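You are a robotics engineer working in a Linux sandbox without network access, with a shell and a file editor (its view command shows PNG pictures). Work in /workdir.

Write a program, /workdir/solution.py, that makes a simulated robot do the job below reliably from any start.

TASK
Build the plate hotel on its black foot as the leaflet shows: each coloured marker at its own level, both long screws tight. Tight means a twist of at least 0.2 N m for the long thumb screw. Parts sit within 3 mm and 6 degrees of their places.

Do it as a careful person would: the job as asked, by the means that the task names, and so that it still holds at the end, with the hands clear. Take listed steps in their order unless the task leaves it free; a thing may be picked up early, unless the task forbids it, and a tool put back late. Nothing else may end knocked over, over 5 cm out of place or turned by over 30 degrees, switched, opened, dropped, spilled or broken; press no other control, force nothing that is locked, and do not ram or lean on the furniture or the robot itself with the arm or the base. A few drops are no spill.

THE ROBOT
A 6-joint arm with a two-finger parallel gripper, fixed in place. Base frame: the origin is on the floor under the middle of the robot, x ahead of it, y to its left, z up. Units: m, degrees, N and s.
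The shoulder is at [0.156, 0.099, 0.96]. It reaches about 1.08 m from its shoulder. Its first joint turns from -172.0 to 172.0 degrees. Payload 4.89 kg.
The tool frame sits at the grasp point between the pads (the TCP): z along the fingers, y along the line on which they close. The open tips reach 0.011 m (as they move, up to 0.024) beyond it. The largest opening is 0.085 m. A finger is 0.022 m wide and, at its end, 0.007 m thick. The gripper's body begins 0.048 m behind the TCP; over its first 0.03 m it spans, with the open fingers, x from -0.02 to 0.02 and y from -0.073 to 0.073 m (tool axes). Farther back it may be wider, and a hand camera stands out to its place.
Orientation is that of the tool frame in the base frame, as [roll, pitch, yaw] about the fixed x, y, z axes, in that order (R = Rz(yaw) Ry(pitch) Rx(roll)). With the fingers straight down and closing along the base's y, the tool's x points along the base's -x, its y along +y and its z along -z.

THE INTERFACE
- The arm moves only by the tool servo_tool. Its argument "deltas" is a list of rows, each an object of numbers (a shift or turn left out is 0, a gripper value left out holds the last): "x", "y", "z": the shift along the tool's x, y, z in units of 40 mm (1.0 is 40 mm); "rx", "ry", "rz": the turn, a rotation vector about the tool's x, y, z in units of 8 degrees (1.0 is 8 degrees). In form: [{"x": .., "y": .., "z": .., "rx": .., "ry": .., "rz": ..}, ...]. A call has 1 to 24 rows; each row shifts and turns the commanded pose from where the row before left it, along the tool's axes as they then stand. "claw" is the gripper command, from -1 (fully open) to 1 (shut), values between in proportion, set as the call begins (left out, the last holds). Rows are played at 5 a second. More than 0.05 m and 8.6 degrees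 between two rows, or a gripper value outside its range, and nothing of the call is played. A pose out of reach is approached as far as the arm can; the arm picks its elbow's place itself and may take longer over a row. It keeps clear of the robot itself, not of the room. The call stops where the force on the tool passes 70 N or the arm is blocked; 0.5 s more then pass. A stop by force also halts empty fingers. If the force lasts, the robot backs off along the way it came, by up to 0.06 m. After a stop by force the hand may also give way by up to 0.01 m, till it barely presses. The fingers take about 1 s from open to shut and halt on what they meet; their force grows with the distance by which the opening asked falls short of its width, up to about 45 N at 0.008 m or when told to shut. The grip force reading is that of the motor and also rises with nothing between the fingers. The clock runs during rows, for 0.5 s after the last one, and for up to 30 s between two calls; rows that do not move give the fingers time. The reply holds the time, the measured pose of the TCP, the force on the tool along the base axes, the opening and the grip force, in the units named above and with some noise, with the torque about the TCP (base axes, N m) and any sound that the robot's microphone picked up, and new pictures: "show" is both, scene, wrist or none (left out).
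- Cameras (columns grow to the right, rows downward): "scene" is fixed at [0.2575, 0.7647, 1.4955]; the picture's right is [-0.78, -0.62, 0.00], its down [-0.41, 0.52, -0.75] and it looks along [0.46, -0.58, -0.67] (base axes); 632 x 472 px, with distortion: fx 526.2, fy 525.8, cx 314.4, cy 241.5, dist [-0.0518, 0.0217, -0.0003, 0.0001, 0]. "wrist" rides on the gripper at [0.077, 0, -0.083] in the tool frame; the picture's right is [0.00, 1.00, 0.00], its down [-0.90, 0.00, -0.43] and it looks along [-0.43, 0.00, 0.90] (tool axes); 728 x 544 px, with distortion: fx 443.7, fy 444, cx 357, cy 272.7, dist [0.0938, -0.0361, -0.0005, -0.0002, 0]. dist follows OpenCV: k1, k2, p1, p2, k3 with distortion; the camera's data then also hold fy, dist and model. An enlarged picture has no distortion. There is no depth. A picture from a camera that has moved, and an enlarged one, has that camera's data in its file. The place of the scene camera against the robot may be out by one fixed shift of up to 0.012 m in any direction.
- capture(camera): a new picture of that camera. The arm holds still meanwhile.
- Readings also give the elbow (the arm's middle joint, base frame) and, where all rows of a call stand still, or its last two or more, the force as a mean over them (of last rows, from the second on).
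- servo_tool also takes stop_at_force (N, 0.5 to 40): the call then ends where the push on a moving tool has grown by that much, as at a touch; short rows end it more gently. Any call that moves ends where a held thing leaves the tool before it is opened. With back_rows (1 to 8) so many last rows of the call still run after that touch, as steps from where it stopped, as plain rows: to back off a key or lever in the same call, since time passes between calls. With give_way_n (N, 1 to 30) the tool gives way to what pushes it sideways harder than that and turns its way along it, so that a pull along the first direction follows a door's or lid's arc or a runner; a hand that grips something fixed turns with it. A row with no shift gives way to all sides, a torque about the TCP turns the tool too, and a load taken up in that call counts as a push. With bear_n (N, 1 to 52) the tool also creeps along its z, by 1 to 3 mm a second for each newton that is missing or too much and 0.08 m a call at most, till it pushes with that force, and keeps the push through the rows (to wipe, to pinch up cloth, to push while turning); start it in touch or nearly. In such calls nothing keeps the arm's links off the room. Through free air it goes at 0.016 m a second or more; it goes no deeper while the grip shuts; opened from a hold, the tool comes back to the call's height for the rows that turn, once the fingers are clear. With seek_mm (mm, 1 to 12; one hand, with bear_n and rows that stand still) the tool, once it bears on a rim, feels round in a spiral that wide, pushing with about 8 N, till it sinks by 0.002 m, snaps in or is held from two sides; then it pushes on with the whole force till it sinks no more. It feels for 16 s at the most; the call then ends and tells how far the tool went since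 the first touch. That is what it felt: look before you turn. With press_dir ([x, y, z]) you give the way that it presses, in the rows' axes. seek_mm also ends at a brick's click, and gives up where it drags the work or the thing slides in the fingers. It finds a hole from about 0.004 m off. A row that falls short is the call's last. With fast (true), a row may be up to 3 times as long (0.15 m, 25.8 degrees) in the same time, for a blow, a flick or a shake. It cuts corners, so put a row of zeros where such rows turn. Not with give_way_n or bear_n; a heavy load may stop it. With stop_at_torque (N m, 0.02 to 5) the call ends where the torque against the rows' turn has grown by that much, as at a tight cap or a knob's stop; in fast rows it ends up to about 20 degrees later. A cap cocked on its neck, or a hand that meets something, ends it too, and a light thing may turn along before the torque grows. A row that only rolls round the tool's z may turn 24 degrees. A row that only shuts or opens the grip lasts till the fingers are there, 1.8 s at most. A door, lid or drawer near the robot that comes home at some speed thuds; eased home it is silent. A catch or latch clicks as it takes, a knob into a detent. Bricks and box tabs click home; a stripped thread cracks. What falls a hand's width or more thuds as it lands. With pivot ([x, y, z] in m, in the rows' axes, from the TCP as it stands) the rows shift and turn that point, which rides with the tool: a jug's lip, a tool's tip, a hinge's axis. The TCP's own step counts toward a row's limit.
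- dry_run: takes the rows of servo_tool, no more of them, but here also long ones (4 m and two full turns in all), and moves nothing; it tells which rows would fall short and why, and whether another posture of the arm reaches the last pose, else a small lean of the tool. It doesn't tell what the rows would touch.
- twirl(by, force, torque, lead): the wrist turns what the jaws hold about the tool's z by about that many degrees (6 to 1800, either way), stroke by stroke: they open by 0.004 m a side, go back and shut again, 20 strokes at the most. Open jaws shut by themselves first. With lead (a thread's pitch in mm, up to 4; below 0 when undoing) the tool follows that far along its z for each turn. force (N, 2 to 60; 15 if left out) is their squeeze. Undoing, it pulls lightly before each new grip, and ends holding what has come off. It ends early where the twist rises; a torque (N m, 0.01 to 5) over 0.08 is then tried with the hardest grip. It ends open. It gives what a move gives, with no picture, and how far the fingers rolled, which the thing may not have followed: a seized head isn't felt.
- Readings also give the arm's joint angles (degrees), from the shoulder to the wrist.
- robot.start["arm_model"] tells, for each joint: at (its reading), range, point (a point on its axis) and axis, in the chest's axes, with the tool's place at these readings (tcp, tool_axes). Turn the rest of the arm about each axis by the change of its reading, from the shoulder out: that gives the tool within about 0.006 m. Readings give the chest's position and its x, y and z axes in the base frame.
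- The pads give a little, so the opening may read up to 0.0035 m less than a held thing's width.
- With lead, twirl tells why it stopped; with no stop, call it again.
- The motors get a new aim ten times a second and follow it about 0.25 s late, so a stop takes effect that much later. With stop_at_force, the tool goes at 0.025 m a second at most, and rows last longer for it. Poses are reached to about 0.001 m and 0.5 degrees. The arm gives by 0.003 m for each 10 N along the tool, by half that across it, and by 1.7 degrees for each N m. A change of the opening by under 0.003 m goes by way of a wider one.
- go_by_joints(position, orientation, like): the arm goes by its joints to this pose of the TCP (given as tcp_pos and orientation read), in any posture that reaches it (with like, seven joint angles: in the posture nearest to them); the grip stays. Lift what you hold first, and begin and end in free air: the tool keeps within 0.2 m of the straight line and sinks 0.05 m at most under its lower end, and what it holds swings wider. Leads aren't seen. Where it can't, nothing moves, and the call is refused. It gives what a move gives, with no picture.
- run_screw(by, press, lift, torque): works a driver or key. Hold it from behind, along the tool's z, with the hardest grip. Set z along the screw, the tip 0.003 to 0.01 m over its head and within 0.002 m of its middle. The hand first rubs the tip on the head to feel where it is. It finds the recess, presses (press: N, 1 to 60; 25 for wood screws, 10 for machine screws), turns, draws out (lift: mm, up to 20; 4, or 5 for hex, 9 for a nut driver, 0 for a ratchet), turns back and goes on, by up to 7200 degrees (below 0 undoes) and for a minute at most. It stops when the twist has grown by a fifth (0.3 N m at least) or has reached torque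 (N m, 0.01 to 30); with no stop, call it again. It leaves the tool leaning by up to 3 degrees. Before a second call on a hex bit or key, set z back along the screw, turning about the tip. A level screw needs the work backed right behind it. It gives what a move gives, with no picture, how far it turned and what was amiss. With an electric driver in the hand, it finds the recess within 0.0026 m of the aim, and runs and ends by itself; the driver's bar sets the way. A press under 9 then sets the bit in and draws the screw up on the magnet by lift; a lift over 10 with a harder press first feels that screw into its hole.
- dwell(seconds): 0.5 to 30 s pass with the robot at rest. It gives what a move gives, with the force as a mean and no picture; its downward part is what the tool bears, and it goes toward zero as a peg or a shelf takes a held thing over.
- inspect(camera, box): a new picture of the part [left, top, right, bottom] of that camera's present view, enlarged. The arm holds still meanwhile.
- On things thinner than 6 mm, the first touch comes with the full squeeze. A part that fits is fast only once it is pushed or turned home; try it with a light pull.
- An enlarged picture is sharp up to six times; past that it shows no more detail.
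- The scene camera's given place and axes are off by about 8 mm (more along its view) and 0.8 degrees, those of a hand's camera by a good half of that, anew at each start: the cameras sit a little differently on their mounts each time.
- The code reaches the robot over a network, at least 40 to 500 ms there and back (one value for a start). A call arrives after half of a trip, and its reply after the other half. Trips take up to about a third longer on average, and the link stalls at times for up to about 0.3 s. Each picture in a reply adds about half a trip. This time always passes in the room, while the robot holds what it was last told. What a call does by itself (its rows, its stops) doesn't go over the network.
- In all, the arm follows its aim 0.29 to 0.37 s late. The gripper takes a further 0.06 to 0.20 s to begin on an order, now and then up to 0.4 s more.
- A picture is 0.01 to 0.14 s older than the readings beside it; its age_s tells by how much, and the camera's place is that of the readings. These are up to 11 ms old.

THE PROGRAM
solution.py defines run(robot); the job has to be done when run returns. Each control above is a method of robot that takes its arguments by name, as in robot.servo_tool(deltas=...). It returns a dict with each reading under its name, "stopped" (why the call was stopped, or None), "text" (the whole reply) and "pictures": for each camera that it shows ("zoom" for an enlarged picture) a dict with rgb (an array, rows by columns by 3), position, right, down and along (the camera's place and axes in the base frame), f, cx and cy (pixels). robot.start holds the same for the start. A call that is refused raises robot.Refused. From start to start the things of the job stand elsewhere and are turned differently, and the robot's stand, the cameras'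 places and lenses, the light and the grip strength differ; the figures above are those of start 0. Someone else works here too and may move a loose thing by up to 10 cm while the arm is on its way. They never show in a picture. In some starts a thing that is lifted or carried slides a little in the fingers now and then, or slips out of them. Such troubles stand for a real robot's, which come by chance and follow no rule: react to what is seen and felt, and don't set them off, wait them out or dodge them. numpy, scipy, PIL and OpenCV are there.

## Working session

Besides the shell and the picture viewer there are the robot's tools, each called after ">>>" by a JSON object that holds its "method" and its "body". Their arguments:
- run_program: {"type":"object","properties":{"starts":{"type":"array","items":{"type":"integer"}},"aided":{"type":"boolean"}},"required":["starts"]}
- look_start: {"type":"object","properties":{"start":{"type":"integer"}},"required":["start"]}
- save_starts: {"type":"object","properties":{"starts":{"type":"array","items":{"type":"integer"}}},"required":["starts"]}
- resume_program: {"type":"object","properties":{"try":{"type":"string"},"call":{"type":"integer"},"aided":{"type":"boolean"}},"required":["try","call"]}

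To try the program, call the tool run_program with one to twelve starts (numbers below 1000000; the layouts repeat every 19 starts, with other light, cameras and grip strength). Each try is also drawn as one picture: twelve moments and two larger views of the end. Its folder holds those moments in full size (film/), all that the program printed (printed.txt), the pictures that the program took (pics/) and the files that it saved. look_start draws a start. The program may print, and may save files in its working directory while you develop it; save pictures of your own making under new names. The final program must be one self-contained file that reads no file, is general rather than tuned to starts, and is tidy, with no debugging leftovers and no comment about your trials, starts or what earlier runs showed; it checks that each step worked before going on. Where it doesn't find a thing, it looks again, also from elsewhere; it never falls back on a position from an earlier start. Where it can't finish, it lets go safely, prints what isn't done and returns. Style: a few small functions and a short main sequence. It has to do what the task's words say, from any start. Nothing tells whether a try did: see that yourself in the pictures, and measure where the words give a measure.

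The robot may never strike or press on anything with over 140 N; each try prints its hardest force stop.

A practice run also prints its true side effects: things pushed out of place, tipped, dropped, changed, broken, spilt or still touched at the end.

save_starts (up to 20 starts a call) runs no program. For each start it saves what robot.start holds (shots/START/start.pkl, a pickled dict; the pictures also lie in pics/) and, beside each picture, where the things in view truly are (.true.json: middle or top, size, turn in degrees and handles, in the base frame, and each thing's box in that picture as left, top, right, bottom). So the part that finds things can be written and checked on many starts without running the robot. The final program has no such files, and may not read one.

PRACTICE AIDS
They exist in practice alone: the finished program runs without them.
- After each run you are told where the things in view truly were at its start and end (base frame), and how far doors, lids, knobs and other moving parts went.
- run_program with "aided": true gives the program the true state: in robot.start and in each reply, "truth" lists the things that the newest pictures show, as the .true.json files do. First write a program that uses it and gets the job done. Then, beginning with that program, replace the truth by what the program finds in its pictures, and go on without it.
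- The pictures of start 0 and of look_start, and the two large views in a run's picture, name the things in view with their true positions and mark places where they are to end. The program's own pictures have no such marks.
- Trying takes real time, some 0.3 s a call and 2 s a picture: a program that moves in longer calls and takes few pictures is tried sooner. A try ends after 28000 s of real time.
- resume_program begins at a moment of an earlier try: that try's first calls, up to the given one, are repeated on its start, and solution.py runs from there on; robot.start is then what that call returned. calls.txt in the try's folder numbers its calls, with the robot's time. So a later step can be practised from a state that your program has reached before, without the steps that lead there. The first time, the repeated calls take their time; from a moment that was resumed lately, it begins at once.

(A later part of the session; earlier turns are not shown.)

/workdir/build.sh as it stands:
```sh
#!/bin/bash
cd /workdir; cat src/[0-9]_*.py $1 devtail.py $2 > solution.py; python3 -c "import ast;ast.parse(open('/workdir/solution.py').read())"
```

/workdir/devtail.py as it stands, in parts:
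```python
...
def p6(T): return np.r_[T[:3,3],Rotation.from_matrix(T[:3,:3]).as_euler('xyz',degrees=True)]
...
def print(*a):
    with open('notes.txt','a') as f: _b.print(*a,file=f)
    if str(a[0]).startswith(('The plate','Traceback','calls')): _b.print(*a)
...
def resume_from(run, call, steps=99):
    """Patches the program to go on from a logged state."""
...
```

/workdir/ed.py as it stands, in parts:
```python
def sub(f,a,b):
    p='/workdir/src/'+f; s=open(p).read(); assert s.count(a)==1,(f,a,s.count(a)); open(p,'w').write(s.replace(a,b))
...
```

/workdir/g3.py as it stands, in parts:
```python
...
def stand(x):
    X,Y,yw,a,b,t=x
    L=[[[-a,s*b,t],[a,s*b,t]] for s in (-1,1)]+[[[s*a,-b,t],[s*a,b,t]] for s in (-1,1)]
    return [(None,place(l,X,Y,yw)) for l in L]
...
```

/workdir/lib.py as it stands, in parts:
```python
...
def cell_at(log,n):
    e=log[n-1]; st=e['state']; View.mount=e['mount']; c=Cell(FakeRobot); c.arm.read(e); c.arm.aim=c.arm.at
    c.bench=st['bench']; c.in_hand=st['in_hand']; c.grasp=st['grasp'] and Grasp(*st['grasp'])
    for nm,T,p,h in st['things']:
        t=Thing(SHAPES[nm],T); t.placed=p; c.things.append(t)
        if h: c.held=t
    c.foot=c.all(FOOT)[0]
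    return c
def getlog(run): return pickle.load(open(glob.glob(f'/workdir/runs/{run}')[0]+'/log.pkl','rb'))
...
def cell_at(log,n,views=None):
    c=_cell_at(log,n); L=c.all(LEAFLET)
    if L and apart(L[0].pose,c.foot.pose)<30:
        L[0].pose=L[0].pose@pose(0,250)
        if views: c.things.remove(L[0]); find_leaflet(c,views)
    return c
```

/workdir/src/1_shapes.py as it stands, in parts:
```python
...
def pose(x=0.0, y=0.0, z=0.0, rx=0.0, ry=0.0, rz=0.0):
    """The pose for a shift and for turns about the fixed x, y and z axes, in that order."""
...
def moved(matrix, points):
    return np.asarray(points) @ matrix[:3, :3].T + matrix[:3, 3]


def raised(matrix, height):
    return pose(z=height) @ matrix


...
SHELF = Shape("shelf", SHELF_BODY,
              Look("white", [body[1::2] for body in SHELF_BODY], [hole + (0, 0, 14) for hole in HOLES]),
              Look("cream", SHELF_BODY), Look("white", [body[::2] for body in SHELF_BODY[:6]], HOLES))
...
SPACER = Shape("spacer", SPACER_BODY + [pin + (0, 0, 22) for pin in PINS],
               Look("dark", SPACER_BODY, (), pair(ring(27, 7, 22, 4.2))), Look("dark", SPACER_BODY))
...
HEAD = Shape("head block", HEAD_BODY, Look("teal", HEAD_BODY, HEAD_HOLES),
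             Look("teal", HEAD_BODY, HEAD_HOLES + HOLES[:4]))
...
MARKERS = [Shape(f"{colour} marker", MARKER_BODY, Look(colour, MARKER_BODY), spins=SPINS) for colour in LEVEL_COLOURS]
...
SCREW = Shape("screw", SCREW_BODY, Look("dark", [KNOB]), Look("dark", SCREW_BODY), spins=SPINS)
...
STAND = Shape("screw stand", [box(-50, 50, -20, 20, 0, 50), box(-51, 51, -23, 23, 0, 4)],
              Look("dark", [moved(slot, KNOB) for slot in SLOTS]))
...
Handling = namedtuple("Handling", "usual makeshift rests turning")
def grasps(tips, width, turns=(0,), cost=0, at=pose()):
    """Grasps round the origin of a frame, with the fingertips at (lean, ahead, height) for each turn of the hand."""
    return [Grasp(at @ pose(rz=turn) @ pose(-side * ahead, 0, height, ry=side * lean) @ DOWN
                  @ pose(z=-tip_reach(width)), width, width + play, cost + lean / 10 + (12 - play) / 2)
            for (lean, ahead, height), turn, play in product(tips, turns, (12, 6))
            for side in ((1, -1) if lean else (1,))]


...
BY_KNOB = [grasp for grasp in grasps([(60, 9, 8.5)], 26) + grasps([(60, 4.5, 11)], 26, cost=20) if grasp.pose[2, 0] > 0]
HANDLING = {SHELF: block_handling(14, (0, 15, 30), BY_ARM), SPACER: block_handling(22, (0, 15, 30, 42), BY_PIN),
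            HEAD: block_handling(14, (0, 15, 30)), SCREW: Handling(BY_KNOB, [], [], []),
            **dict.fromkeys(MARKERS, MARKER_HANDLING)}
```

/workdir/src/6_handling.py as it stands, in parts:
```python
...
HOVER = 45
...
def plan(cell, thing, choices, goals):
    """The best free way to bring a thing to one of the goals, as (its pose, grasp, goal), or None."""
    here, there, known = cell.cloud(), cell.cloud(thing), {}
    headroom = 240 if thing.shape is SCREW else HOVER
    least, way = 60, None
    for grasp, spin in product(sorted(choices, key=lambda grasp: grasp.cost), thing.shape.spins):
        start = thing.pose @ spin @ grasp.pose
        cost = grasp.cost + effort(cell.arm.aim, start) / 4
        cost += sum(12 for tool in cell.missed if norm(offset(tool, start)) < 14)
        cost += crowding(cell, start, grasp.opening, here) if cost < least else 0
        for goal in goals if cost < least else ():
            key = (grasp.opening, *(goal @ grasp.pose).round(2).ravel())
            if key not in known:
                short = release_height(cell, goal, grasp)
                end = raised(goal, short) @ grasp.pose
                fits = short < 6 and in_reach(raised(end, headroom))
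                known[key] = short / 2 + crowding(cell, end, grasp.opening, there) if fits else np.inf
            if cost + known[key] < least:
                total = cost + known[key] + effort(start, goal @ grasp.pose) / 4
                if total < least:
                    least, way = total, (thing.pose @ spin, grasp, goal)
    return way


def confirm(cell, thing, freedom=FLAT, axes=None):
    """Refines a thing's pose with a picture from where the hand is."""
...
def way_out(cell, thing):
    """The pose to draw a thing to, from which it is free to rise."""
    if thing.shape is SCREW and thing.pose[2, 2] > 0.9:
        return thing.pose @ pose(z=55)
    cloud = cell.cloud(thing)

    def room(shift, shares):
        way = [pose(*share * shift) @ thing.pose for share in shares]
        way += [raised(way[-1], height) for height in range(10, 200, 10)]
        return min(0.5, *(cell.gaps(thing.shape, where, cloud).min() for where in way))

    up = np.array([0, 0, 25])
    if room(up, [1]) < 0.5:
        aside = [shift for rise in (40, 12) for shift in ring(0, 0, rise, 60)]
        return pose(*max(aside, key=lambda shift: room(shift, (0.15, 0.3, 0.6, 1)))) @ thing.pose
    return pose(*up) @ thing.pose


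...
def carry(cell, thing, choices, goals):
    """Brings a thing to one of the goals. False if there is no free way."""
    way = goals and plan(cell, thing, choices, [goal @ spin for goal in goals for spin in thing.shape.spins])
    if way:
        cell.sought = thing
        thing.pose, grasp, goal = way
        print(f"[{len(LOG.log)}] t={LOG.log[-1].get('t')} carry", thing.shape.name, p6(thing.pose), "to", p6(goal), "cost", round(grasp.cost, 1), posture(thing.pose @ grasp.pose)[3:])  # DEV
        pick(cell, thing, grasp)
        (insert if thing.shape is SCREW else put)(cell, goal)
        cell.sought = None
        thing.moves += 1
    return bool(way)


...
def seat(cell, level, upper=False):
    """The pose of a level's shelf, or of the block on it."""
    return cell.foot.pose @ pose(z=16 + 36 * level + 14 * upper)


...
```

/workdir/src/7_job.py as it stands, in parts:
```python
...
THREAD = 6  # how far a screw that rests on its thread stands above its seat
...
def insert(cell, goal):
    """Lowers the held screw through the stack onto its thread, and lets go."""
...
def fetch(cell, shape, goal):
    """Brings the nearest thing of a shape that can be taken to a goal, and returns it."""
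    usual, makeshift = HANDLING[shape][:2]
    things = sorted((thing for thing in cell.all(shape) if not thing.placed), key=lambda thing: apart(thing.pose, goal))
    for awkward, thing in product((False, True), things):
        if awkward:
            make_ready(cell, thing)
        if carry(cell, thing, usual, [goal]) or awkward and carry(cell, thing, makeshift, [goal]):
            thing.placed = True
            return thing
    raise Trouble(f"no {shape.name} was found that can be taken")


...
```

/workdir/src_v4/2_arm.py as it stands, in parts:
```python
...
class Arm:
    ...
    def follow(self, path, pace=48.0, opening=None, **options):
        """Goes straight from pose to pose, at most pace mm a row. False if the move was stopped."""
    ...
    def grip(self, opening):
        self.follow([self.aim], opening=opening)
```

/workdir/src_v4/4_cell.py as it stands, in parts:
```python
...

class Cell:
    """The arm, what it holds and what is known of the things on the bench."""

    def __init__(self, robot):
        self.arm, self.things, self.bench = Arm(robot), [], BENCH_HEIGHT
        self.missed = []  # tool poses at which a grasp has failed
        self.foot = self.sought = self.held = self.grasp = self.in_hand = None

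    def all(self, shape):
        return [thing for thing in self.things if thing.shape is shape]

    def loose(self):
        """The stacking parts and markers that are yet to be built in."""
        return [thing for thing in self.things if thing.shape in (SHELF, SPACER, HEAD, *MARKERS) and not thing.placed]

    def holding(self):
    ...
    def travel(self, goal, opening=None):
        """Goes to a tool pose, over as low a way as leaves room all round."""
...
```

```bash
cd /workdir; cat t23.py t24.py t25.py; cat devtail.py post.py post_res.py; cat ed.py; cat lib.py
```

```text
# random drops at random build stages: can the planner get the part in?
import lib,warnings,io,contextlib; warnings.simplefilter('ignore')
from lib import *
import t13
S=pickle.load(open('s1.pkl','rb'))+pickle.load(open('s2.pkl','rb'))
def stances(shape):
    com={'shelf':(0,35,8.5),'spacer':(0,1,11.5)}.get(shape.name,shape.bodies[0].mean(0))
    if shape in MARKERS: return [pose(z=7.5,ry=90)]*4+[pose(z=15,ry=180)]
    if shape is SCREW: return [pose(z=12,ry=93.1)]
    H=ConvexHull(shape.corners); out=[]
    for eq in np.unique(H.equations.round(3),axis=0):
        n=eq[:3]/norm(eq[:3]); on=shape.corners[abs(shape.corners@eq[:3]+eq[3])<0.3]
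        R=np.eye(4); R[:3,:3]=Rotation.align_vectors([(0,0,-1)],[n])[0].as_matrix()
        P=moved(R,on); c=moved(R,com)
        try: h=ConvexHull(P[:,:2])
        except Exception: continue
        if (h.equations[:,:2]@c[:2]+h.equations[:,2]).max()<-0.08*(c[2]-P[:,2].min()): out.append(raised(R,-P[:,2].min()))
    return out
def case(seed):
    rng=np.random.default_rng(seed)
    while 1:
        run,bench,things,k,goal=S[rng.integers(len(S))]
        if (things[k][0]=='screw')==(seed>=1000): break
    c=Cell(FakeRobot); c.bench=bench
    for nm,T,p in things: t=Thing(SHAPES[nm],T.copy()); t.placed=p; c.things.append(t)
    c.foot=c.all(FOOT)[0]; t=c.things[k]; cloud=c.cloud(t); st=stances(t.shape); st=st[rng.integers(len(st))]
    for _ in range(2000):
        a=rng.random(); xy=a*t.middle[:2]+(1-a)*goal[:2,3]+rng.normal(0,60 if t.shape in MARKERS else 45,2)
        w=pose(*xy,bench,rz=rng.uniform(0,360))@st; w=pose(*(xy-moved(w,t.shape.middle)[:2]))@w
        f=moved(inv(c.foot.pose)@w,t.shape.corners)
        if f[:,1].min()>-225 and c.gaps(t.shape,raised(w,1),cloud).min()>1.5 and FOOT.distance(f).min()>0: break
    t.pose=w
    return run,c,t,goal
if __name__=='__main__':
  for seed in eval(sys.argv[1]):
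    run,c,t,goal=case(seed); w=t.pose.copy(); t0=time.time(); buf=io.StringIO(); ok='ok'
    with contextlib.redirect_stdout(buf):
        try:
            clear_up(c)
            # the dropped part itself has to go in
            keep=[x for x in c.all(t.shape) if x is not t and not x.placed]
            for x in keep: x.placed=True
            fetch(c,t.shape,goal)
        except Trouble as e: ok='FAILED'
    n=buf.getvalue().count('move')
    print(seed,run[-3:],t.shape.name,'goal z %.0f'%(goal[2,3]-c.bench),p6(inv(c.foot.pose)@w).round(),'moves',n,ok,'makeshift' if 'build' in buf.getvalue() else '','%.0fs'%(time.time()-t0),flush=True)
    if len(sys.argv)>2: print(buf.getvalue())
from t23 import *
for seed in eval(sys.argv[1]):
    run,c,t,goal=case(seed); sh=t.shape; cloud=c.cloud(); usual,makeshift,rests,turning=HANDLING[sh]
    ch=[g for g in usual+makeshift if can_take(c,sh,t.pose,[g],cloud,0)]
    bestg=max((min(c.robot_gaps(backed(t.pose@s@g.pose,h),g.opening,cloud).min() for h in (0,18,45)),g.cost,g.opening) for g in usual+makeshift for s in sh.spins)
    near=sorted((round(cdist(o.surface(),t.surface()).min()),o.shape.name,o.placed) for o in c.things if o is not t)[:3]
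    print(seed,run[-3:],sh.name,p6(t.pose).round(),'choices',[(g.cost,g.width,g.opening) for g in ch][:6],'best gap',np.round(bestg,1),near)
    if ch and sh not in MARKERS:
        print('    upright places',len(free_places(c,t,ch,pose(),usual[:2],np.zeros(3))),[(can_take(c,sh,t.pose,on,cloud),len(free_places(c,t,ch,st,on,np.zeros(3)))) for st,on in rests])
from t23 import *
for seed in eval(sys.argv[1]):
    run,c,t,goal=case(seed); sh=t.shape; cloud=c.cloud(); usual,makeshift,rests,turning=HANDLING[sh]
    print(seed,sh.name)
    for g in usual+makeshift:
        T=t.pose@g.pose
        if g.opening-g.width>8 and T[2,2]<-0.45 and abs(T[2,1])<0.8 and abs(g.pose[0,3])<25:
            gaps=[c.robot_gaps(backed(T,h),g.opening,cloud).min() for h in (0,45)]
            print('  ',g.cost,g.width,'lean %.0f cam %.2f'%(np.degrees(np.arccos(-T[2,2])),T[2,0]),posture(T).round(),[in_reach(backed(T,h)) for h in (0,45)],np.round(gaps,1),'low %.0f'%(moved(T,hand(g.opening).corners)[:,2].min()-c.bench),
              'rests',[(round((s@g.pose)[2,2],1),round(moved(s@g.pose,hand(g.opening).corners)[:,2].min())) for s,_ in rests[:2]])


# ======== development logging (not part of the final program)
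import pickle as _pickle, time as _time, traceback as _tb
np.set_printoptions(precision=1, suppress=True, linewidth=170)
def p6(T): return np.r_[T[:3,3],Rotation.from_matrix(T[:3,:3]).as_euler('xyz',degrees=True)]
_CELL=[]
import builtins as _b, warnings as _w
_w.simplefilter('ignore')
def print(*a):
    with open('notes.txt','a') as f: _b.print(*a,file=f)
    if str(a[0]).startswith(('The plate','Traceback','calls')): _b.print(*a)
_init=Cell.__init__
def _i(s,r): _init(s,r); _CELL.append(s)
Cell.__init__=_i
def _state():
    if not _CELL: return None
    c=_CELL[-1]
    return dict(things=[(t.shape.name,t.pose.copy(),t.placed,t is c.held or t is c.sought) for t in c.things],bench=c.bench,in_hand=c.in_hand,grasp=c.grasp and tuple(c.grasp))
class _Logged:
    def __init__(s, robot):
        s._r, s.start, s.Refused, s.log, s.notes = robot, robot.start, robot.Refused, [], []
    def __getattr__(s, name):
        def call(**kw):
            r = getattr(s._r, name)(**kw)
            e = {k: v for k, v in r.items() if k != 'pictures'}
            e['pics'] = {c: {k: v for k, v in p.items() if k != 'rgb'} for c, p in (r.get('pictures') or {}).items()}
            e.update(call=name, kw=kw, mount=View.mount.copy(), state=_state()); s.log.append(e)
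            st=r.get('stopped')
            if st and name!='twirl' and 'changed by as much' not in st and 'it sank' not in st: print(f'   [{len(s.log)}] t={r.get("t")} STOP:', st.split(';')[0], r.get('tcp_pos'))
            return r
        return call
def resume_from(run, call, steps=99):
    """Patches the program to go on from a logged state."""
    global get_bearings, install
    e=_pickle.load(open(f'/workdir/runs/{run}/log.pkl','rb'))[call-1]
    shapes={s.name:s for s in [FOOT,SHELF,SPACER,HEAD,SCREW,RACK,STAND,LEAFLET,*MARKERS]}
    def get_bearings(c):
        View.mount=e['mount']; st=e['state']; c.bench=st['bench']; c.in_hand=st['in_hand']; c.grasp=st['grasp'] and Grasp(*st['grasp'])
        for n,T,p,h in st['things']:
            t=Thing(shapes[n],T); t.placed=p; c.things.append(t)
            if h: c.held=c.sought=t
        c.foot=c.all(FOOT)[0]; c.snap(); L=c.all(LEAFLET)[0]
        if apart(L.pose,c.foot.pose)<30: L.pose=L.pose@pose(0,250)
    global fetch
    _fetch=fetch
    def fetch(c,shape,goal):
        if c.held: raise Trouble('resumed while holding')
        return _fetch(c,shape,goal)
    _install=install; left=[]
    def install(c,shape,goal):
        for t in c.all(shape):
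            if t.placed and apart(t.pose,goal)<10: return t
        left.append(0)
        if len(left)>steps: raise Defeat('end of practice')
        return _install(c,shape,goal)
_run = run
def run(robot):
    global LOG
    LOG = _Logged(robot); t0 = _time.time()
    try: _run(LOG)
    except Exception: print(_tb.format_exc())
    finally:
        _pickle.dump(LOG.log, open('log.pkl', 'wb')); print('calls', len(LOG.log), 'sim', LOG.log[-1].get('t'), 'real', round(_time.time() - t0), 'cpu', round(_time.process_time()))
DROP_FROM,DROP_MAX,DROP_P=60,3,0.45
_put=put; _D=dict(n=0,rng=None,last=None)
def put(cell,goal):
    if _D['rng'] is None: _D['rng']=np.random.default_rng(int(abs(View.mount[0,3])*1e6))
    rng=_D['rng']; z=goal[2,3]-cell.bench
    if cell.held.shape in (SHELF,SPACER,HEAD) and z>DROP_FROM and _D['n']<DROP_MAX and _D['last']!=round(z) and rng.random()<DROP_P:
        _D['n']+=1; _D['last']=round(z)
        d=(cell.held.pose[:3,3]-goal[:3,3])*(1,1,0); d=d/norm(d)*rng.uniform(60,170)
        end=raised(goal,rng.uniform(35,55))@inv(cell.in_hand)
        start=pose(*d)@end
        if in_reach(start) and cell.room(start,50,cell.cloud())>8:
            cell.travel(start); print(f'[{len(LOG.log)}] TEST DROP',cell.held.shape.name,d,z)
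            cell.arm.follow([end],30,opening=cell.grasp.opening)
            cell.arm.grip(0)
            raise Trouble('test drop')
    return _put(cell,goal)
resume_from('019_start213', 214, steps=1)
def sub(f,a,b):
    p='/workdir/src/'+f; s=open(p).read(); assert s.count(a)==1,(f,a,s.count(a)); open(p,'w').write(s.replace(a,b))
def between(f,a,b,new):
    p='/workdir/src/'+f; s=open(p).read(); i=s.index(a); j=s.index(b,i+1) if b else len(s); open(p,'w').write(s[:i]+new+s[j:])
import glob,pickle,json,sys,time
exec(''.join(open(f).read() for f in sorted(glob.glob('/workdir/src/[0-9]_*.py'))))
np.set_printoptions(precision=1,suppress=True,linewidth=170)
def p6(T): return np.r_[T[:3,3],Rotation.from_matrix(T[:3,:3]).as_euler('xyz',degrees=True)]
def tool_of(r): return pose(*1000*np.array(r['tcp_pos']),*r['orientation'])
def show(view,items,k=1):
    im=np.clip(view.rgb[:,:,::-1]*130,0,255).astype(np.uint8).copy()
    im[view.clear==0]//=2
    im=cv2.resize(im,None,fx=k,fy=k,interpolation=cv2.INTER_CUBIC)
    for shape,T,*txt in items:
        P,N=outline(shape.look_in(T),T,view); uv=view.project(moved(T,P))
        if not len(P): continue
        m,f=edge_offsets(view.tone(shape.look_in(T).tone),uv,N,2)
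        for p,ok in zip((uv+.5)*k-.5,f&(abs(m)<1.2)): cv2.circle(im,tuple(p.round().astype(int).tolist()),k//2,(0,255,0) if ok else (0,0,255),-1)
        if txt: cv2.putText(im,str(txt[0]),tuple((uv.mean(0)*k).astype(int).tolist()),0,0.45,(0,255,255),1)
    return im
def tile(ims,cols,name='/workdir/v/m.png'):
    h,w=max(i.shape[0] for i in ims),max(i.shape[1] for i in ims)
    ims=[cv2.copyMakeBorder(i,0,h-i.shape[0],0,w-i.shape[1],cv2.BORDER_CONSTANT) for i in ims]
    ims+=[ims[0]*0]*(-len(ims)%cols)
    cv2.imwrite(name,np.vstack([np.hstack(ims[i:i+cols]) for i in range(0,len(ims),cols)]))
MOUNT0=View.mount.copy()
def load(run):
    run=glob.glob(f'/workdir/runs/{run}')[0]
    log=pickle.load(open(run+'/log.pkl','rb')); files=sorted(glob.glob(run+'/pics/*_wrist.png'),key=lambda f:int(f.split('/')[-1].split('_')[0])); files=[f for f in files if '/000_' not in f]
    es=[(i+1,e) for i,e in enumerate(log) if 'wrist' in e['pics']]
    assert len(es)==len(files),(len(es),len(files))
    View.mount=log[-1]['mount']
    def mk(i):
        n,e=es[i]; v=View(dict(e['pics']['wrist'],rgb=cv2.imread(files[i])[:,:,::-1]),tool_of(e),1000*e['opening']); v.n=n; v.e=e; return v
    View.casts.clear()
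    if len(es)>9: [mk(i) for i in range(5)]; View.casts*=10
    return log,es,mk
def truth(s):
    return json.load(open(f'/workdir/shots/{s%19}/pics/000_scene.true.json'))['things']
class FakeRobot:
    start=dict(tcp_pos=[.5,0,1.15],orientation=[180,0,180],opening=.085)

SHAPES={s.name:s for s in [FOOT,SHELF,SPACER,HEAD,SCREW,RACK,STAND,LEAFLET,*MARKERS]}
def cell_at(log,n):
    e=log[n-1]; st=e['state']; View.mount=e['mount']; c=Cell(FakeRobot); c.arm.read(e); c.arm.aim=c.arm.at
    c.bench=st['bench']; c.in_hand=st['in_hand']; c.grasp=st['grasp'] and Grasp(*st['grasp'])
    for nm,T,p,h in st['things']:
        t=Thing(SHAPES[nm],T); t.placed=p; c.things.append(t)
        if h: c.held=t
    c.foot=c.all(FOOT)[0]
    return c
def getlog(run): return pickle.load(open(glob.glob(f'/workdir/runs/{run}')[0]+'/log.pkl','rb'))
def first_carry(run):
    import re
    return int(re.search(r'^\[(\d+)\] t=',open(glob.glob(f'/workdir/runs/{run}')[0]+'/printed.txt').read(),re.M).group(1))+1

class _L: log=[{}]
LOG=_L
def fake_carry(cell,thing,choices,goals):
    t0=time.time(); way=plan(cell,thing,choices,[g@s for g in goals for s in thing.shape.spins])
    if way:
        w,g,goal=way; d=g.pose[:3,2]
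        print('    move',thing.shape.name,p6(w)[:3],'tilt %.0f'%np.degrees(np.arccos(np.clip(w[2,2],-1,1))),'->',p6(goal)[:3],'tilt %.0f'%np.degrees(np.arccos(np.clip(goal[2,2],-1,1))),'lean %.0f'%np.degrees(np.arccos(-d[2])),'w',g.width,g.opening,'crowd %.1f'%crowding(cell,w@g.pose,g.opening,cell.cloud()),'%.1fs'%(time.time()-t0))
        thing.pose=goal; cell.arm.aim=raised(goal@g.pose,45)
    return bool(way)
import re
TNAME={'shelf':'hotel shelf','spacer':'spacer block','head block':'head block','screw':'long thumb screw'}
def unknown_truth(c,name,e):
    out=[]
    for t in e.get('truth') or []:
        if t['name']==TNAME[name]:
            p=1000*np.array(t['centre'])
            if all(norm(k.middle-p)>5 for k in c.all(SHAPES[name])): out.append((p,t.get('tilt'),t.get('yaw')))
    return out
def stray_cases(pattern,names=('shelf','spacer','head block')):
    for r in sorted(glob.glob('/workdir/runs/'+pattern)):
        run=r.split('/')[-1]
        for m in re.finditer(r'\[(\d+)\] stray (shelf|spacer|head block|screw) (\[.*?\]) (.*) ([-\d.]+)$',open(r+'/notes.txt').read(),re.M):
            if m[2] in names: yield run,int(m[1]),m[2],np.array(m[3][1:-1].split(),float),float(m[5])
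_cell_at=cell_at
def cell_at(log,n,views=None):
    c=_cell_at(log,n); L=c.all(LEAFLET)
    if L and apart(L[0].pose,c.foot.pose)<30:
        L[0].pose=L[0].pose@pose(0,250)
        if views: c.things.remove(L[0]); find_leaflet(c,views)
    return c
```

```bash
cd /workdir; export OMP_NUM_THREADS=1; sed -i 's/^class _L: log=\[{}\]/class _L: log=[{}]/' lib.py; cat t13.py | head -40; timeout 500 python3 t23.py 'range(1000,1024)' 2>&1 | cut -c1-170
```

```text
import lib,warnings; warnings.simplefilter('ignore')
from lib import *
def fc(cell,thing,choices,goals):
    if len(goals)==1 and goals[0][2,3]>cell.bench+10 and apart(goals[0]*[[1],[1],[0],[1]],cell.foot.pose*[[1],[1],[0],[1]])<60:
        way=plan(cell,thing,choices,[g@s for g in goals for s in thing.shape.spins])
        if way:
            w,g,goal=way; cr=crowding(cell,w@g.pose,g.opening,cell.cloud()); thing.pose=goal; cell.arm.aim=raised(goal@g.pose,45)
            if g.cost>2.5 or cr>9: print('    build',thing.shape.name,'cost',g.cost,'w',g.width,g.opening,'crowd %.1f'%cr)
        return bool(way)
    r=bool(goals) and fake_carry(cell,thing,choices,goals); thing.moves+=r; return r
lib.carry=fc
def start_state(run):
    log,es,mk=load(run)
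    k=[i for i,e in enumerate(log) if e['state'] and e['state']['bench']!=740][0]
    V=[mk(i) for i,(m,e) in enumerate(es) if m<=k]
    n=[i for i,e in enumerate(log) if e['state'] and any(h for *_,h in e['state']['things'])][0]
    c=cell_at(log,n+1,V); c.held=None
    return log,c
if __name__=='__main__':
  lib.get_bearings=lambda c:None; lib.tighten=lambda *a:True
  def rec(*a): raise Defeat('recover')
  lib.recover=rec
  for run in sys.argv[1:]:
    run=run.split('/')[-1]
    try: log,c=start_state(run)
    except Exception as e: print(run,repr(e)); continue
    t0=time.time(); print(run,int(run.split('start')[1])%19,len(c.things),flush=True)
    try: build(c); print('   done',round(time.time()-t0),flush=True)
    except Defeat as e: print('   FAILED',e)
1000 239 screw goal z 194 [-194.  -47.   12. -180.   87.   96.] moves 0 ok makeshift 0s
1001 241 screw goal z 194 [-220.   14.   12. -180.   87.   56.] moves 0 ok makeshift 0s
1002 227 screw goal z 194 [ 126. -109.   12.  180.   87.  138.] moves 0 ok makeshift 0s
1003 245 screw goal z 194 [-203.   12.   12. -180.   87.   23.] moves 0 ok makeshift 0s
1004 245 screw goal z 194 [-230.  157.   12.  180.   87. -133.] moves 0 FAILED  0s
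1005 212 screw goal z 194 [-574.  261.   12. -180.   87.  -47.] moves 0 FAILED  0s
1006 197 screw goal z 194 [-270.  164.   12. -180.   87.  -75.] moves 0 FAILED  0s
1007 241 screw goal z 194 [-318.  121.   12. -180.   87.  -27.] moves 0 FAILED  0s
1008 231 screw goal z 194 [-446.   22.   12. -180.   87.   53.] moves 0 ok makeshift 0s
1009 213 screw goal z 194 [-173.  180.   12.  180.   87. -144.] moves 0 FAILED  0s
1010 245 screw goal z 194 [ -17.  152.   12.  180.   87. -130.] moves 0 FAILED  0s
1011 241 screw goal z 194 [-228.  -26.   12. -180.   87.   60.] moves 0 ok makeshift 0s
1012 197 screw goal z 194 [ -62. -114.   12.  180.   87.   91.] moves 0 FAILED  0s
1013 239 screw goal z 194 [  39.   95.   12.  180.   87. -114.] moves 0 FAILED  0s
1014 230 screw goal z 194 [-316.  129.   12.  180.   87.  -32.] moves 0 FAILED  0s
1015 212 screw goal z 194 [-139.   68.   12. -180.   87.  -22.] moves 0 ok makeshift 0s
1016 238 screw goal z 194 [-169.   57.   12.  180.   87.  115.] moves 0 ok makeshift 0s
1017 238 screw goal z 194 [-22.  50.  12. 180.  87. 153.] moves 0 FAILED  0s
1018 227 screw goal z 194 [-451.  193.   12. -180.   87.  -33.] moves 0 FAILED  0s
1019 242 screw goal z 194 [-62.   5.  12. 180.  87.  97.] moves 0 FAILED  0s
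1020 240 screw goal z 194 [-210.   88.   12. -180.   87.  -60.] moves 0 ok makeshift 0s
1021 240 screw goal z 194 [-210.  135.   12.  180.   87. -142.] moves 0 FAILED  0s
1022 241 screw goal z 194 [-224.  156.   12. -180.   87.   55.] moves 0 ok makeshift 0s
1023 213 screw goal z 194 [-173.   29.   12. -180.   87.   -7.] moves 0 ok makeshift 0s
```

```bash
cd /workdir; cp -r src src_v5; cat > /tmp/e.py <<'EOF'
import sys; sys.path.insert(0,'/workdir')
from ed import *
sub('1_shapes.py','''HANDLING = {SHELF''','''ACROSS_KNOB = grasps([(93, 4.5, 13.5), (110, 7, 13.5), (75, 7, 13.5)], 26)  # for shifting a screw that lies
SCREW_HANDLING = Handling(BY_KNOB, ACROSS_KNOB, [(pose(z=12, ry=93.2), BY_KNOB)], [])
HANDLING = {SHELF''')
sub('1_shapes.py','SCREW: Handling(BY_KNOB, [], [], []),\n            **dict','SCREW: SCREW_HANDLING, **dict')
sub('4_cell.py','''        """The stacking parts and markers that are yet to be built in."""
        return [thing for thing in self.things if thing.shape in (SHELF, SPACER, HEAD, *MARKERS) and not thing.placed]
''','''        """The parts that are yet to be built in, but for the screws that stand in their stand."""
        return [thing for thing in self.things
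                if thing.shape in HANDLING and not thing.placed and not is_plumb_screw(thing.shape, thing.pose)]
''')
sub('4_cell.py','''class Cell:''','''def is_plumb_screw(shape, where):
    return shape is SCREW and where[2, 2] > 0.9


class Cell:''')
sub('6_handling.py','''    headroom = 240 if thing.shape is SCREW else HOVER
''','''    headroom = 240 if is_plumb_screw(thing.shape, goals[0]) else HOVER
''')
sub('6_handling.py','''    if thing.shape is SCREW and thing.pose[2, 2] > 0.9:
        return thing.pose @ pose(z=55)''','''    if is_plumb_screw(thing.shape, thing.pose):
        return thing.pose @ pose(z=55)''')
sub('6_handling.py','''    if thing.shape is SCREW and thing.pose[2, 2] > 0.9:
        confirm(''','''    if is_plumb_screw(thing.shape, thing.pose):
        confirm(''')
sub('6_handling.py','(insert if thing.shape is SCREW else put)','(insert if is_plumb_screw(thing.shape, goal) else put)')
sub('7_job.py','''        if carry(cell, thing, usual, [goal]) or awkward and carry(cell, thing, makeshift, [goal]):''','''        if carry(cell, thing, usual + makeshift * (awkward and shape is not SCREW), [goal]):''')
EOF
python3 /tmp/e.py; grep -n "SCREW_HANDLING" -A2 src/1_shapes.py
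python3 - <<'EOF'
import sys; sys.path.insert(0,'/workdir')
from lib import *
for a in (93,93.1,93.2,93.3):
    P=moved(pose(z=12,ry=a),SCREW.corners); print(a,P[:64,2].min(),P[-32:,2].min())
    P=moved(pose(z=12,ry=-a),SCREW.corners); print(a,P[:64,2].min(),P[-32:,2].min())
    P=moved(pose(z=12,ry=180-a),SCREW.corners); print(a,P[:64,2].min(),P[-32:,2].min())
EOF
```

```text
237:SCREW_HANDLING = Handling(BY_KNOB, ACROSS_KNOB, [(pose(z=12, ry=93.2), BY_KNOB)], [])
238-HANDLING = {SHELF: block_handling(14, (0, 15, 30), BY_ARM), SPACER: block_handling(22, (0, 15, 30, 42), BY_PIN),
239:            HEAD: block_handling(14, (0, 15, 30)), SCREW: SCREW_HANDLING, **dict.fromkeys(MARKERS, MARKER_HANDLING)}
93 -2.0289030766683354 9.503426163113565
93 -2.0289030766683354 9.503426163113565
93 -0.6158322581088509 0.08295403938366341
93.1 -2.0625529739362545 9.503658324184471
93.1 -2.0625529739362545 9.503658324184471
93.1 -0.6024250233473243 -0.2305280130751015
93.2 -2.0961600342290296 9.503898089545046
93.2 -2.0961600342290296 9.503898089545046
93.2 -0.5889793994136063 -0.5439728092244458
93.3 -2.129724155173715 9.50414545846493
93.3 -2.129724155173715 9.50414545846493
93.3 -0.5754954272653965 -0.8573793942571957
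```

```bash
cd /workdir; export OMP_NUM_THREADS=1; cat > /tmp/e.py <<'EOF'
import sys; sys.path.insert(0,'/workdir')
from ed import *
sub('7_job.py','''        if carry(cell, thing, usual + makeshift * (awkward and shape is not SCREW), [goal]):''','''        if carry(cell, thing, usual, [goal]) or awkward and carry(cell, thing, makeshift, [goal]):''')
sub('1_shapes.py','grasps([(93, 4.5, 13.5), (110, 7, 13.5), (75, 7, 13.5)], 26)','grasps([(93, 8, 13.5), (120, 5, 11)], 26)')
sub('1_shapes.py','pose(z=12, ry=93.2)','pose(z=12.6, ry=86.8)')
EOF
python3 /tmp/e.py; sed -i 's/pose(z=12,ry=93.1)/pose(z=12.6,ry=86.8)/' t23.py; sed -i 's/FOOT.distance(f).min()>0: break/FOOT.distance(moved(inv(c.foot.pose)@w,t.shape.surface())).min()>0: break/' t23.py
(timeout 550 python3 t23.py 'range(1000,1025)' > o1.txt 2>&1 &  timeout 550 python3 t23.py 'range(1025,1050)' > o2.txt 2>&1; wait); cat o1.txt o2.txt | cut -c1-120
```

```text
1000 239 screw goal z 194 [-342.   59.   13.   -0.   87.  -80.] moves 0 ok makeshift 1s
1001 241 screw goal z 194 [-252.  -13.   13.   -0.   87. -128.] moves 0 ok makeshift 0s
1002 227 screw goal z 194 [-288.   66.   13.   -0.   87.  157.] moves 1 ok makeshift 3s
1003 245 screw goal z 194 [-262.   91.   13.   -0.   87.  139.] moves 1 ok makeshift 4s
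1004 245 screw goal z 194 [-284.    4.   13.    0.   87.  -93.] moves 0 ok makeshift 0s
1005 212 screw goal z 194 [-397.  244.   13.    0.   87.   15.] moves 0 FAILED  0s
1006 197 screw goal z 194 [-107.   77.   13.    0.   87.   41.] moves 0 FAILED  1s
1007 241 screw goal z 194 [-327.  130.   13.   -0.   87.  138.] moves 0 FAILED  0s
1008 231 screw goal z 194 [-253.   -6.   13.   -0.   87. -136.] moves 0 ok makeshift 1s
1009 213 screw goal z 194 [-131.   14.   13.    0.   87.  -68.] moves 1 ok makeshift 10s
1010 245 screw goal z 194 [-207.  195.   13.   -0.   87.  104.] moves 1 ok makeshift 7s
1011 241 screw goal z 194 [-138.  149.   13.    0.   87.   35.] moves 1 ok makeshift 10s
1012 197 screw goal z 194 [-524.   82.   13.   -0.   87.  164.] moves 1 ok makeshift 3s
1013 239 screw goal z 194 [-224.    6.   13.   -0.   87.  -91.] moves 0 ok makeshift 1s
1014 230 screw goal z 194 [-176.  123.   13.   -0.   87.    3.] moves 1 ok makeshift 9s
1015 212 screw goal z 194 [-113.  124.   13.    0.   87.   69.] moves 0 FAILED  0s
1016 238 screw goal z 194 [-190.   40.   13.    0.   87.  -18.] moves 1 ok makeshift 5s
1017 238 screw goal z 194 [-465.  197.   13.    0.   87. -120.] moves 0 ok makeshift 0s
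1018 227 screw goal z 194 [-208.   73.   13.   -0.   87.  -80.] moves 0 ok makeshift 0s
1019 242 screw goal z 194 [-218.  136.   13.    0.   87.   64.] moves 0 FAILED  0s
1020 240 screw goal z 194 [-136.  114.   13.    0.   87.  -17.] moves 1 ok makeshift 8s
1021 240 screw goal z 194 [-187.   34.   13.   -0.   87.  111.] moves 0 ok makeshift 1s
1022 241 screw goal z 194 [-206.  136.   13.    0.   87.   40.] moves 1 ok makeshift 12s
1023 213 screw goal z 194 [-139.   39.   13.   -0.   87. -119.] moves 0 ok makeshift 0s
1024 213 screw goal z 194 [-253.  145.   13.   -0.   87.  105.] moves 1 ok makeshift 5s
1025 243 screw goal z 194 [-371.   39.   13.   -0.   87. -173.] moves 1 ok makeshift 4s
1026 209 screw goal z 194 [-310.    9.   13.    0.   87. -112.] moves 0 ok makeshift 0s
1027 239 screw goal z 194 [-144.  -27.   13.   -0.   87.  -74.] moves 0 ok makeshift 0s
1028 245 screw goal z 194 [-163.  177.   13.    0.   87.  -33.] moves 1 ok makeshift 9s
1029 245 screw goal z 194 [-199.  188.   13.   -0.   87.   58.] moves 1 ok makeshift 7s
1030 240 screw goal z 194 [-329.   69.   13.   -0.   87.  147.] moves 1 ok makeshift 4s
1031 242 screw goal z 194 [-312.  216.   13.   -0.   87.  146.] moves 0 FAILED  0s
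1032 209 screw goal z 194 [-343.  242.   13.   -0.   87.  102.] moves 0 FAILED  0s
1033 239 screw goal z 194 [-235.  -29.   13.    0.   87.  -52.] moves 0 ok makeshift 0s
1034 227 screw goal z 194 [-418.  323.   13.    0.   87.  122.] moves 0 FAILED  0s
1035 225 screw goal z 194 [-135.  -16.   13.    0.   87.    4.] moves 1 ok makeshift 7s
1036 239 screw goal z 194 [-369.  139.   13.   -0.   87. -154.] moves 1 ok makeshift 5s
1037 242 screw goal z 194 [-127.  137.   13.   -0.   87.   90.] moves 0 FAILED  0s
1038 213 screw goal z 194 [-114.   60.   13.    0.   87.   -0.] moves 0 FAILED  1s
1039 229 screw goal z 194 [-143.  102.   13.    0.   87.   49.] moves 1 ok makeshift 12s
1040 242 screw goal z 194 [-287.  -35.   13.   -0.   87. -127.] moves 0 ok makeshift 0s
1041 230 screw goal z 194 [-255.   99.   13.   -0.   87.    6.] moves 1 ok makeshift 4s
1042 240 screw goal z 194 [-329.   88.   13.   -0.   87.  173.] moves 1 ok makeshift 3s
1043 229 screw goal z 194 [-140. -128.   13.    0.   87.  -58.] moves 0 ok makeshift 0s
1044 209 screw goal z 194 [-392.   42.   13.    0.   87. -110.] moves 0 ok makeshift 0s
1045 237 screw goal z 194 [-329.  221.   13.   -0.   87.  102.] moves 0 FAILED  0s
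1046 238 screw goal z 194 [-130.  146.   13.   -0.   87.   43.] moves 0 FAILED  1s
1047 212 screw goal z 194 [-315.  170.   13.    0.   87.   31.] moves 1 ok makeshift 6s
1048 212 screw goal z 194 [-176.   95.   13.   -0.   87.   99.] moves 1 ok makeshift 8s
1049 213 screw goal z 194 [-223.   17.   13.   -0.   87. -117.] moves 0 ok makeshift 0s
```

```bash
cd /workdir; ls runs | tail -14; grep -H "carry screw" runs/023_*/notes.txt | cut -c1-170 | awk 'NR%2==1'; cat pr.sh; sed -n 1,5p runs/023_start245/calls.txt
```

```text
021_start213
022_start213
023_start228
023_start229
023_start231
023_start234
023_start237
023_start238
023_start239
023_start240
023_start242
023_start243
023_start244
023_start245
runs/023_start229/notes.txt:[386] t=844.0 carry screw [912.7 431.7 923.9   0.   -0.  -96.3] to [ 825.8   25.9  932.5   -0.     0.  -165.4] cost 6.0 [ -19.3   58.  -112.4]
runs/023_start234/notes.txt:[311] t=654.0 carry screw [832.4 309.9 924.9  -0.   -0.  -74.1] to [626.6 -72.1 933.4   0.    0.  -74.8] cost 6.0 [ 28.7  55.3 -56.4]
runs/023_start237/notes.txt:[413] t=950.7 carry screw [ 955.5  446.   924.2    0.    -0.  -179.7] to [776.7  76.6 932.7   0.    0.  120.1] cost 6.0 [-57.8 -20.3 167.7]
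runs/023_start238/notes.txt:[402] t=914.9 carry screw [813.4 305.4 923.6   0.   -0.  163.1] to [625.7 -25.  932.2   0.    0.  105.1] cost 6.0 [-53.2 -33.4 157.6]
runs/023_start239/notes.txt:[352] t=747.7 carry screw [767.  325.7 924.5  -0.   -0.  -87.3] to [677.1 -73.  933.2  -0.    0.  -74.8] cost 6.0 [  8.6  59.6 -80.1]
runs/023_start240/notes.txt:[562] t=1337.7 carry screw [791.8 338.2 925.   -0.   -0.  -73. ] to [678.2 -24.9 933.7   0.    0.  -74.8] cost 6.0 [ 27.6  55.7 -57.7]
runs/023_start242/notes.txt:[304] t=704.4 carry screw [825.6 381.3 924.3  -0.   -0.  166.8] to [627.1  26.8 932.8   0.    0.  120.1] cost 6.0 [-52.9 -34.1 157. ]
runs/023_start243/notes.txt:[274] t=622.4 carry screw [ 853.7  265.8  923.8    0.    -0.  -115.2] to [ 776.9 -123.5  932.6   -0.    -0.   179.8] cost 6.0 [ -30.2   54.7 -
runs/023_start244/notes.txt:[382] t=955.9 carry screw [710.6 378.2 924.6  -2.2   0.  179.1] to [625.8  25.3 933.7   0.    0.  119.5] cost 6.0 [-57.  -23.5 163. ]
runs/023_start244/notes.txt:[453] t=1284.3 carry screw [707.1 384.7 924.7   0.5  -0.7 -55.3] to [625.4 -28.7 933.8  -0.   -0.  -75.5] cost 6.0 [ 39.4  48.6 -41.8]
runs/023_start245/notes.txt:[383] t=940.3 carry screw [879.4 444.4 925.    0.    0.  -87.5] to [677.3 -27.3 933.6  -0.   -0.  -74.8] cost 6.0 [ -6.2  59.8 -97.2]
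#!/bin/bash
cat /workdir/runs/$1/notes.txt | cut -c1-190 | sed 's/  */ /g; s/\[ /[/g'
1 4.6 s servo_tool
2 5.6 s servo_tool
3 10.1 s servo_tool
4 11.1 s servo_tool
5 14.2 s servo_tool
```

```bash
cd /workdir; cat > post_screw.py <<'EOF'
_insert=insert; _D=dict(n=0)
def insert(cell,goal):
    if _D['n']<1:
        _D['n']+=1
        w=cell.held.pose; a=FRAC
        p=pose(*(a*w[:3,3]+(1-a)*goal[:3,3]))@w@pose(*-(inv(w)[:3,3]*0)); p=w.copy(); p[:2,3]=a*w[:2,3]+(1-a)*goal[:2,3]+SIDE; p[2,3]=cell.bench+260
        start=p@inv(cell.in_hand)
        cell.travel(start); print(f'[{len(LOG.log)}] TEST DROP screw',p6(p))
        cell.arm.follow([pose(*DRIFT)@start],30,opening=cell.grasp.opening+10)
        cell.arm.grip(0)
    return _insert(cell,goal)
EOF
cat post_screw.py > /tmp/p.py; cat >> /tmp/p.py <<'EOF'
FRAC,SIDE,DRIFT=0.6,(-60,0),(-20,-40,0)
resume_from('023_start243', 274, steps=1)
EOF
./build.sh "" /tmp/p.py
```

```text
(no output)
```

>>> {"method": "resume_program", "body": {"try": "023_start243", "call": 274, "aided": true}}

```text
start 243: the program ran to its end; ended at 626 s after 2 calls; force stops 0; side effects: none; picture: runs/024_start243/film.png
truly, at the start (base frame, m): red level marker middle [0.585, -0.191, 0.752], turned -85.0 degrees; hotel shelf middle [0.706, 0.017, 0.749], turned -92.0 degrees; spacer block middle [0.889, -0.013, 0.761], turned -65.0 degrees; yellow level marker middle [0.58, -0.071, 0.752], turned 171.0 degrees; hotel shelf middle [0.695, -0.31, 0.749], turned -90.0 degrees; spacer block middle [0.923, -0.311, 0.761], turned -58.0 degrees; green level marker middle [0.6, -0.223, 0.752], turned -175.0 degrees; hotel shelf middle [0.67, 0.146, 0.749], turned -90.0 degrees; spacer block middle [0.956, 0.147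, 0.761], turned -67.0 degrees; blue level marker middle [0.577, -0.14, 0.752], turned 33.0 degrees; hotel shelf middle [0.673, -0.457, 0.749], turned -85.0 degrees; spacer block middle [0.772, -0.601, 0.761], turned -2.0 degrees; purple level marker middle [0.703, -0.143, 0.752], turned 116.0 degrees; hotel shelf middle [0.676, 0.299, 0.749], turned -106.0 degrees; head block middle [0.688, -0.71, 0.747], turned -10.0 degrees; long thumb screw middle [0.865, 0.326, 0.846], turned -101.0 degrees
truly, at the end (base frame, m): red level marker middle [0.733, -0.115, 0.773], turned -150.0 degrees; hotel shelf middle [0.825, -0.15, 0.801], turned -90.0 degrees; spacer block middle [0.781, -0.15, 0.791], turned -90.0 degrees; yellow level marker middle [0.733, -0.114, 0.809], turned 165.0 degrees; hotel shelf middle [0.825, -0.15, 0.765], turned -89.0 degrees; spacer block middle [0.781, -0.15, 0.827], turned -90.0 degrees; green level marker middle [0.733, -0.114, 0.845], turned -160.0 degrees; hotel shelf middle [0.825, -0.15, 0.837], turned -90.0 degrees; spacer block middle [0.781, -0.15, 0.863], turned -90.0 degrees; blue level marker middle [0.732, -0.114, 0.881], turned 36.0 degrees; hotel shelf middle [0.824, -0.15, 0.873], turned -90.0 degrees; spacer block middle [0.781, -0.15, 0.899], turned -90.0 degrees; purple level marker middle [0.733, -0.115, 0.917], turned 116.0 degrees; hotel shelf middle [0.824, -0.15, 0.909], turned -90.0 degrees; head block middle [0.77, -0.15, 0.921], turned -90.0 degrees; long thumb screw middle [0.865, 0.326, 0.846], turned -101.0 degrees
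The plate hotel is not finished: end of practice.
calls 2 sim 625.7 real 3 cpu 1
```

```bash
cd /workdir; sed -i 's/steps=1/steps=2/' /tmp/p.py; ./build.sh "" /tmp/p.py
```

```text
(no output)
```

>>> {"method": "resume_program", "body": {"try": "023_start243", "call": 274, "aided": true}}

```text
start 243: the program ran to its end; ended at 1045 s after 170 calls; force stops 0; side effects: none; picture: runs/025_start243/film.png
truly, at the start (base frame, m): red level marker middle [0.585, -0.191, 0.752], turned -85.0 degrees; hotel shelf middle [0.706, 0.017, 0.749], turned -92.0 degrees; spacer block middle [0.889, -0.013, 0.761], turned -65.0 degrees; yellow level marker middle [0.58, -0.071, 0.752], turned 171.0 degrees; hotel shelf middle [0.695, -0.31, 0.749], turned -90.0 degrees; spacer block middle [0.923, -0.311, 0.761], turned -58.0 degrees; green level marker middle [0.6, -0.223, 0.752], turned -175.0 degrees; hotel shelf middle [0.67, 0.146, 0.749], turned -90.0 degrees; spacer block middle [0.956, 0.147, 0.761], turned -67.0 degrees; blue level marker middle [0.577, -0.14, 0.752], turned 33.0 degrees; hotel shelf middle [0.673, -0.457, 0.749], turned -85.0 degrees; spacer block middle [0.772, -0.601, 0.761], turned -2.0 degrees; purple level marker middle [0.703, -0.143, 0.752], turned 116.0 degrees; hotel shelf middle [0.676, 0.299, 0.749], turned -106.0 degrees; head block middle [0.688, -0.71, 0.747], turned -10.0 degrees; long thumb screw middle [0.865, 0.326, 0.846], turned -101.0 degrees
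truly, at the end (base frame, m): red level marker middle [0.733, -0.115, 0.773], turned -150.0 degrees; hotel shelf middle [0.825, -0.15, 0.801], turned -90.0 degrees; spacer block middle [0.781, -0.15, 0.791], turned -90.0 degrees; yellow level marker middle [0.733, -0.114, 0.809], turned 165.0 degrees; hotel shelf middle [0.825, -0.15, 0.765], turned -89.0 degrees; spacer block middle [0.781, -0.15, 0.827], turned -90.0 degrees; green level marker middle [0.733, -0.114, 0.845], turned -160.0 degrees; hotel shelf middle [0.825, -0.15, 0.837], turned -90.0 degrees; spacer block middle [0.781, -0.15, 0.863], turned -90.0 degrees; blue level marker middle [0.732, -0.114, 0.881], turned 36.0 degrees; hotel shelf middle [0.824, -0.15, 0.873], turned -90.0 degrees; spacer block middle [0.781, -0.15, 0.899], turned -90.0 degrees; purple level marker middle [0.733, -0.115, 0.917], turned 116.0 degrees; hotel shelf middle [0.824, -0.15, 0.909], turned -90.0 degrees; head block middle [0.77, -0.15, 0.921], turned -90.0 degrees; long thumb screw middle [0.865, 0.326, 0.846], turned -101.0 degrees
The plate hotel is not finished: a screw could not be put in its place.
calls 170 sim 1045.1 real 370 cpu 23
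```

```bash
cd /workdir; ./pr.sh 025_start243
```

```text
Looking again: resumed while holding.
 is_there screw [-0.2 0.9 0.7 -0.1 -0. -0. ] 1.0
 is_there screw [-0.2 0.3 0.4 -0. -0. 0. ] 0.99
 is_there screw [0.8 -0.8 -0.5 0.1 0.1 -0. ] 0.11
 lost []
 survey: missing []
 is_there purple marker [-0.1 0.1 0. -0. 0. 0. ] 0.81
Looking again: no screw was found that can be taken.
 is_there screw [-0.8 0.4 0.5 -0. -0.1 -0. ] 0.99
 is_there screw [-0.9 -0.1 0.6 0. -0.1 -0.1] 0.92
 is_there screw [0. 0. 0. 0. 0. 0.] 0.0
 lost []
 survey: missing []
 is_there purple marker [-0.1 0.2 0.1 -0. 0. 0. ] 0.83
Looking again: no screw was found that can be taken.
 is_there screw [-0.6 0.1 0.6 0. -0.1 -0.1] 0.99
 is_there screw [-0.9 -0.2 0.5 0. -0.1 -0.1] 0.94
 is_there screw [0. 0. 0. 0. 0. 0.] 0.0
 lost []
 survey: missing []
 is_there purple marker [-0.1 0.1 0.5 -0. 0. 0. ] 0.74
Looking again: no screw was found that can be taken.
 is_there screw [-0.8 0.1 0.2 0. -0.1 -0. ] 1.0
 is_there screw [-0.9 -0.4 0.4 0. -0.1 -0. ] 0.99
 is_there screw [0.4 -1.2 -0.5 0.1 0. -0. ] 0.12
 lost []
 survey: missing []
 is_there purple marker [-0.2 0.2 0.3 -0. 0. 0. ] 0.74
Looking again: no screw was found that can be taken.
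 is_there screw [-0.6 0. 0.6 0. -0.1 -0.1] 0.98
 is_there screw [-0.9 -0.3 0.3 0. -0.1 -0.1] 0.95
 is_there screw [0.5 -0.4 -0.3 0. 0. -0. ] 0.11
 lost []
 survey: missing []
 is_there purple marker [0. 0.1 -0.1 -0. 0. 0. ] 0.83
Looking again: no screw was found that can be taken.
 is_there screw [-0.8 0.1 0.6 -0. -0.1 -0.1] 0.99
 is_there screw [-0.8 -0.2 0.6 0. -0.1 -0.1] 0.96
 is_there screw [0. 0. 0. 0. 0. 0.] 0.0
 lost []
 survey: missing []
 is_there purple marker [-0. 0. -0.3 -0. 0. 0. ] 0.78
Looking again: no screw was found that can be taken.
 is_there screw [-0.9 0. 1. 0. -0.1 -0.1] 0.99
 is_there screw [-1. -0.1 0.6 0. -0.1 -0.1] 0.98
 is_there screw [0. 0. 0. 0. 0. 0.] 0.0
 lost []
 survey: missing []
 is_there purple marker [0.1 -0.1 0.5 -0. 0. 0. ] 0.74
Looking again: no screw was found that can be taken.
The plate hotel is not finished: a screw could not be put in its place.
calls 170 sim 1045.1 real 370 cpu 23
```

```bash
cd /workdir; cat > /tmp/a.py <<'EOF'
import sys; sys.path.insert(0,'/workdir')
from lib import *
for run,n in (('023_start243',274),('023_start243',275),('025_start243',30)):
    log=getlog(run); c=cell_at(log,n)
    print(run,n)
    for t in c.things:
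        if t.shape in (HEAD,SCREW,STAND) : print('  ',t.shape.name,p6(t.pose),t.placed,t is c.held)
    c.held=None
    head=c.all(HEAD)[0]; goal=raised(seat(c,4,True)@pose(-27,7,14),THREAD)
    print([bool(plan(c,s,BY_KNOB,[goal@sp for sp in SCREW.spins])) for s in c.all(SCREW)])
EOF
python3 /tmp/a.py
```

```text
023_start243 274
   head block [ 770.  -150.   912.9   -0.    -0.   -90. ] False True
   screw stand [859.1 295.3 738.8  -0.    0.   79.8] False False
   screw [853.7 265.8 923.8  -0.    0.   79.8] False False
   screw [864.4 324.9 923.8  -0.    0.   79.8] False False
[True, True]
023_start243 275
   head block [ 769.8 -150.4  912.6   -0.     0.   -90.2] True False
   screw stand [859.1 295.3 738.8  -0.    0.   79.8] False False
   screw [ 853.7  265.8  923.8    0.    -0.  -115.2] False True
   screw [864.4 324.9 923.8  -0.    0.   79.8] False False
[True, True]
025_start243 30
   head block [ 768.9 -139.5  955.6    0.4    0.1  -90.3] True True
   screw stand [859.1 295.3 738.8  -0.    0.   79.8] False False
   screw [853.7 265.8 923.8  -0.    0.   79.8] False False
   screw [864.4 324.9 923.8  -0.    0.   79.8] False False
[False, False]
```

```bash
cd /workdir; sed -i 's/if h: c.held=c.sought=t/if h and abs(c.arm.opening-c.grasp.width)<2.5: c.held=c.sought=t/' devtail.py; ./build.sh "" /tmp/p.py
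```

```text
(no output)
```

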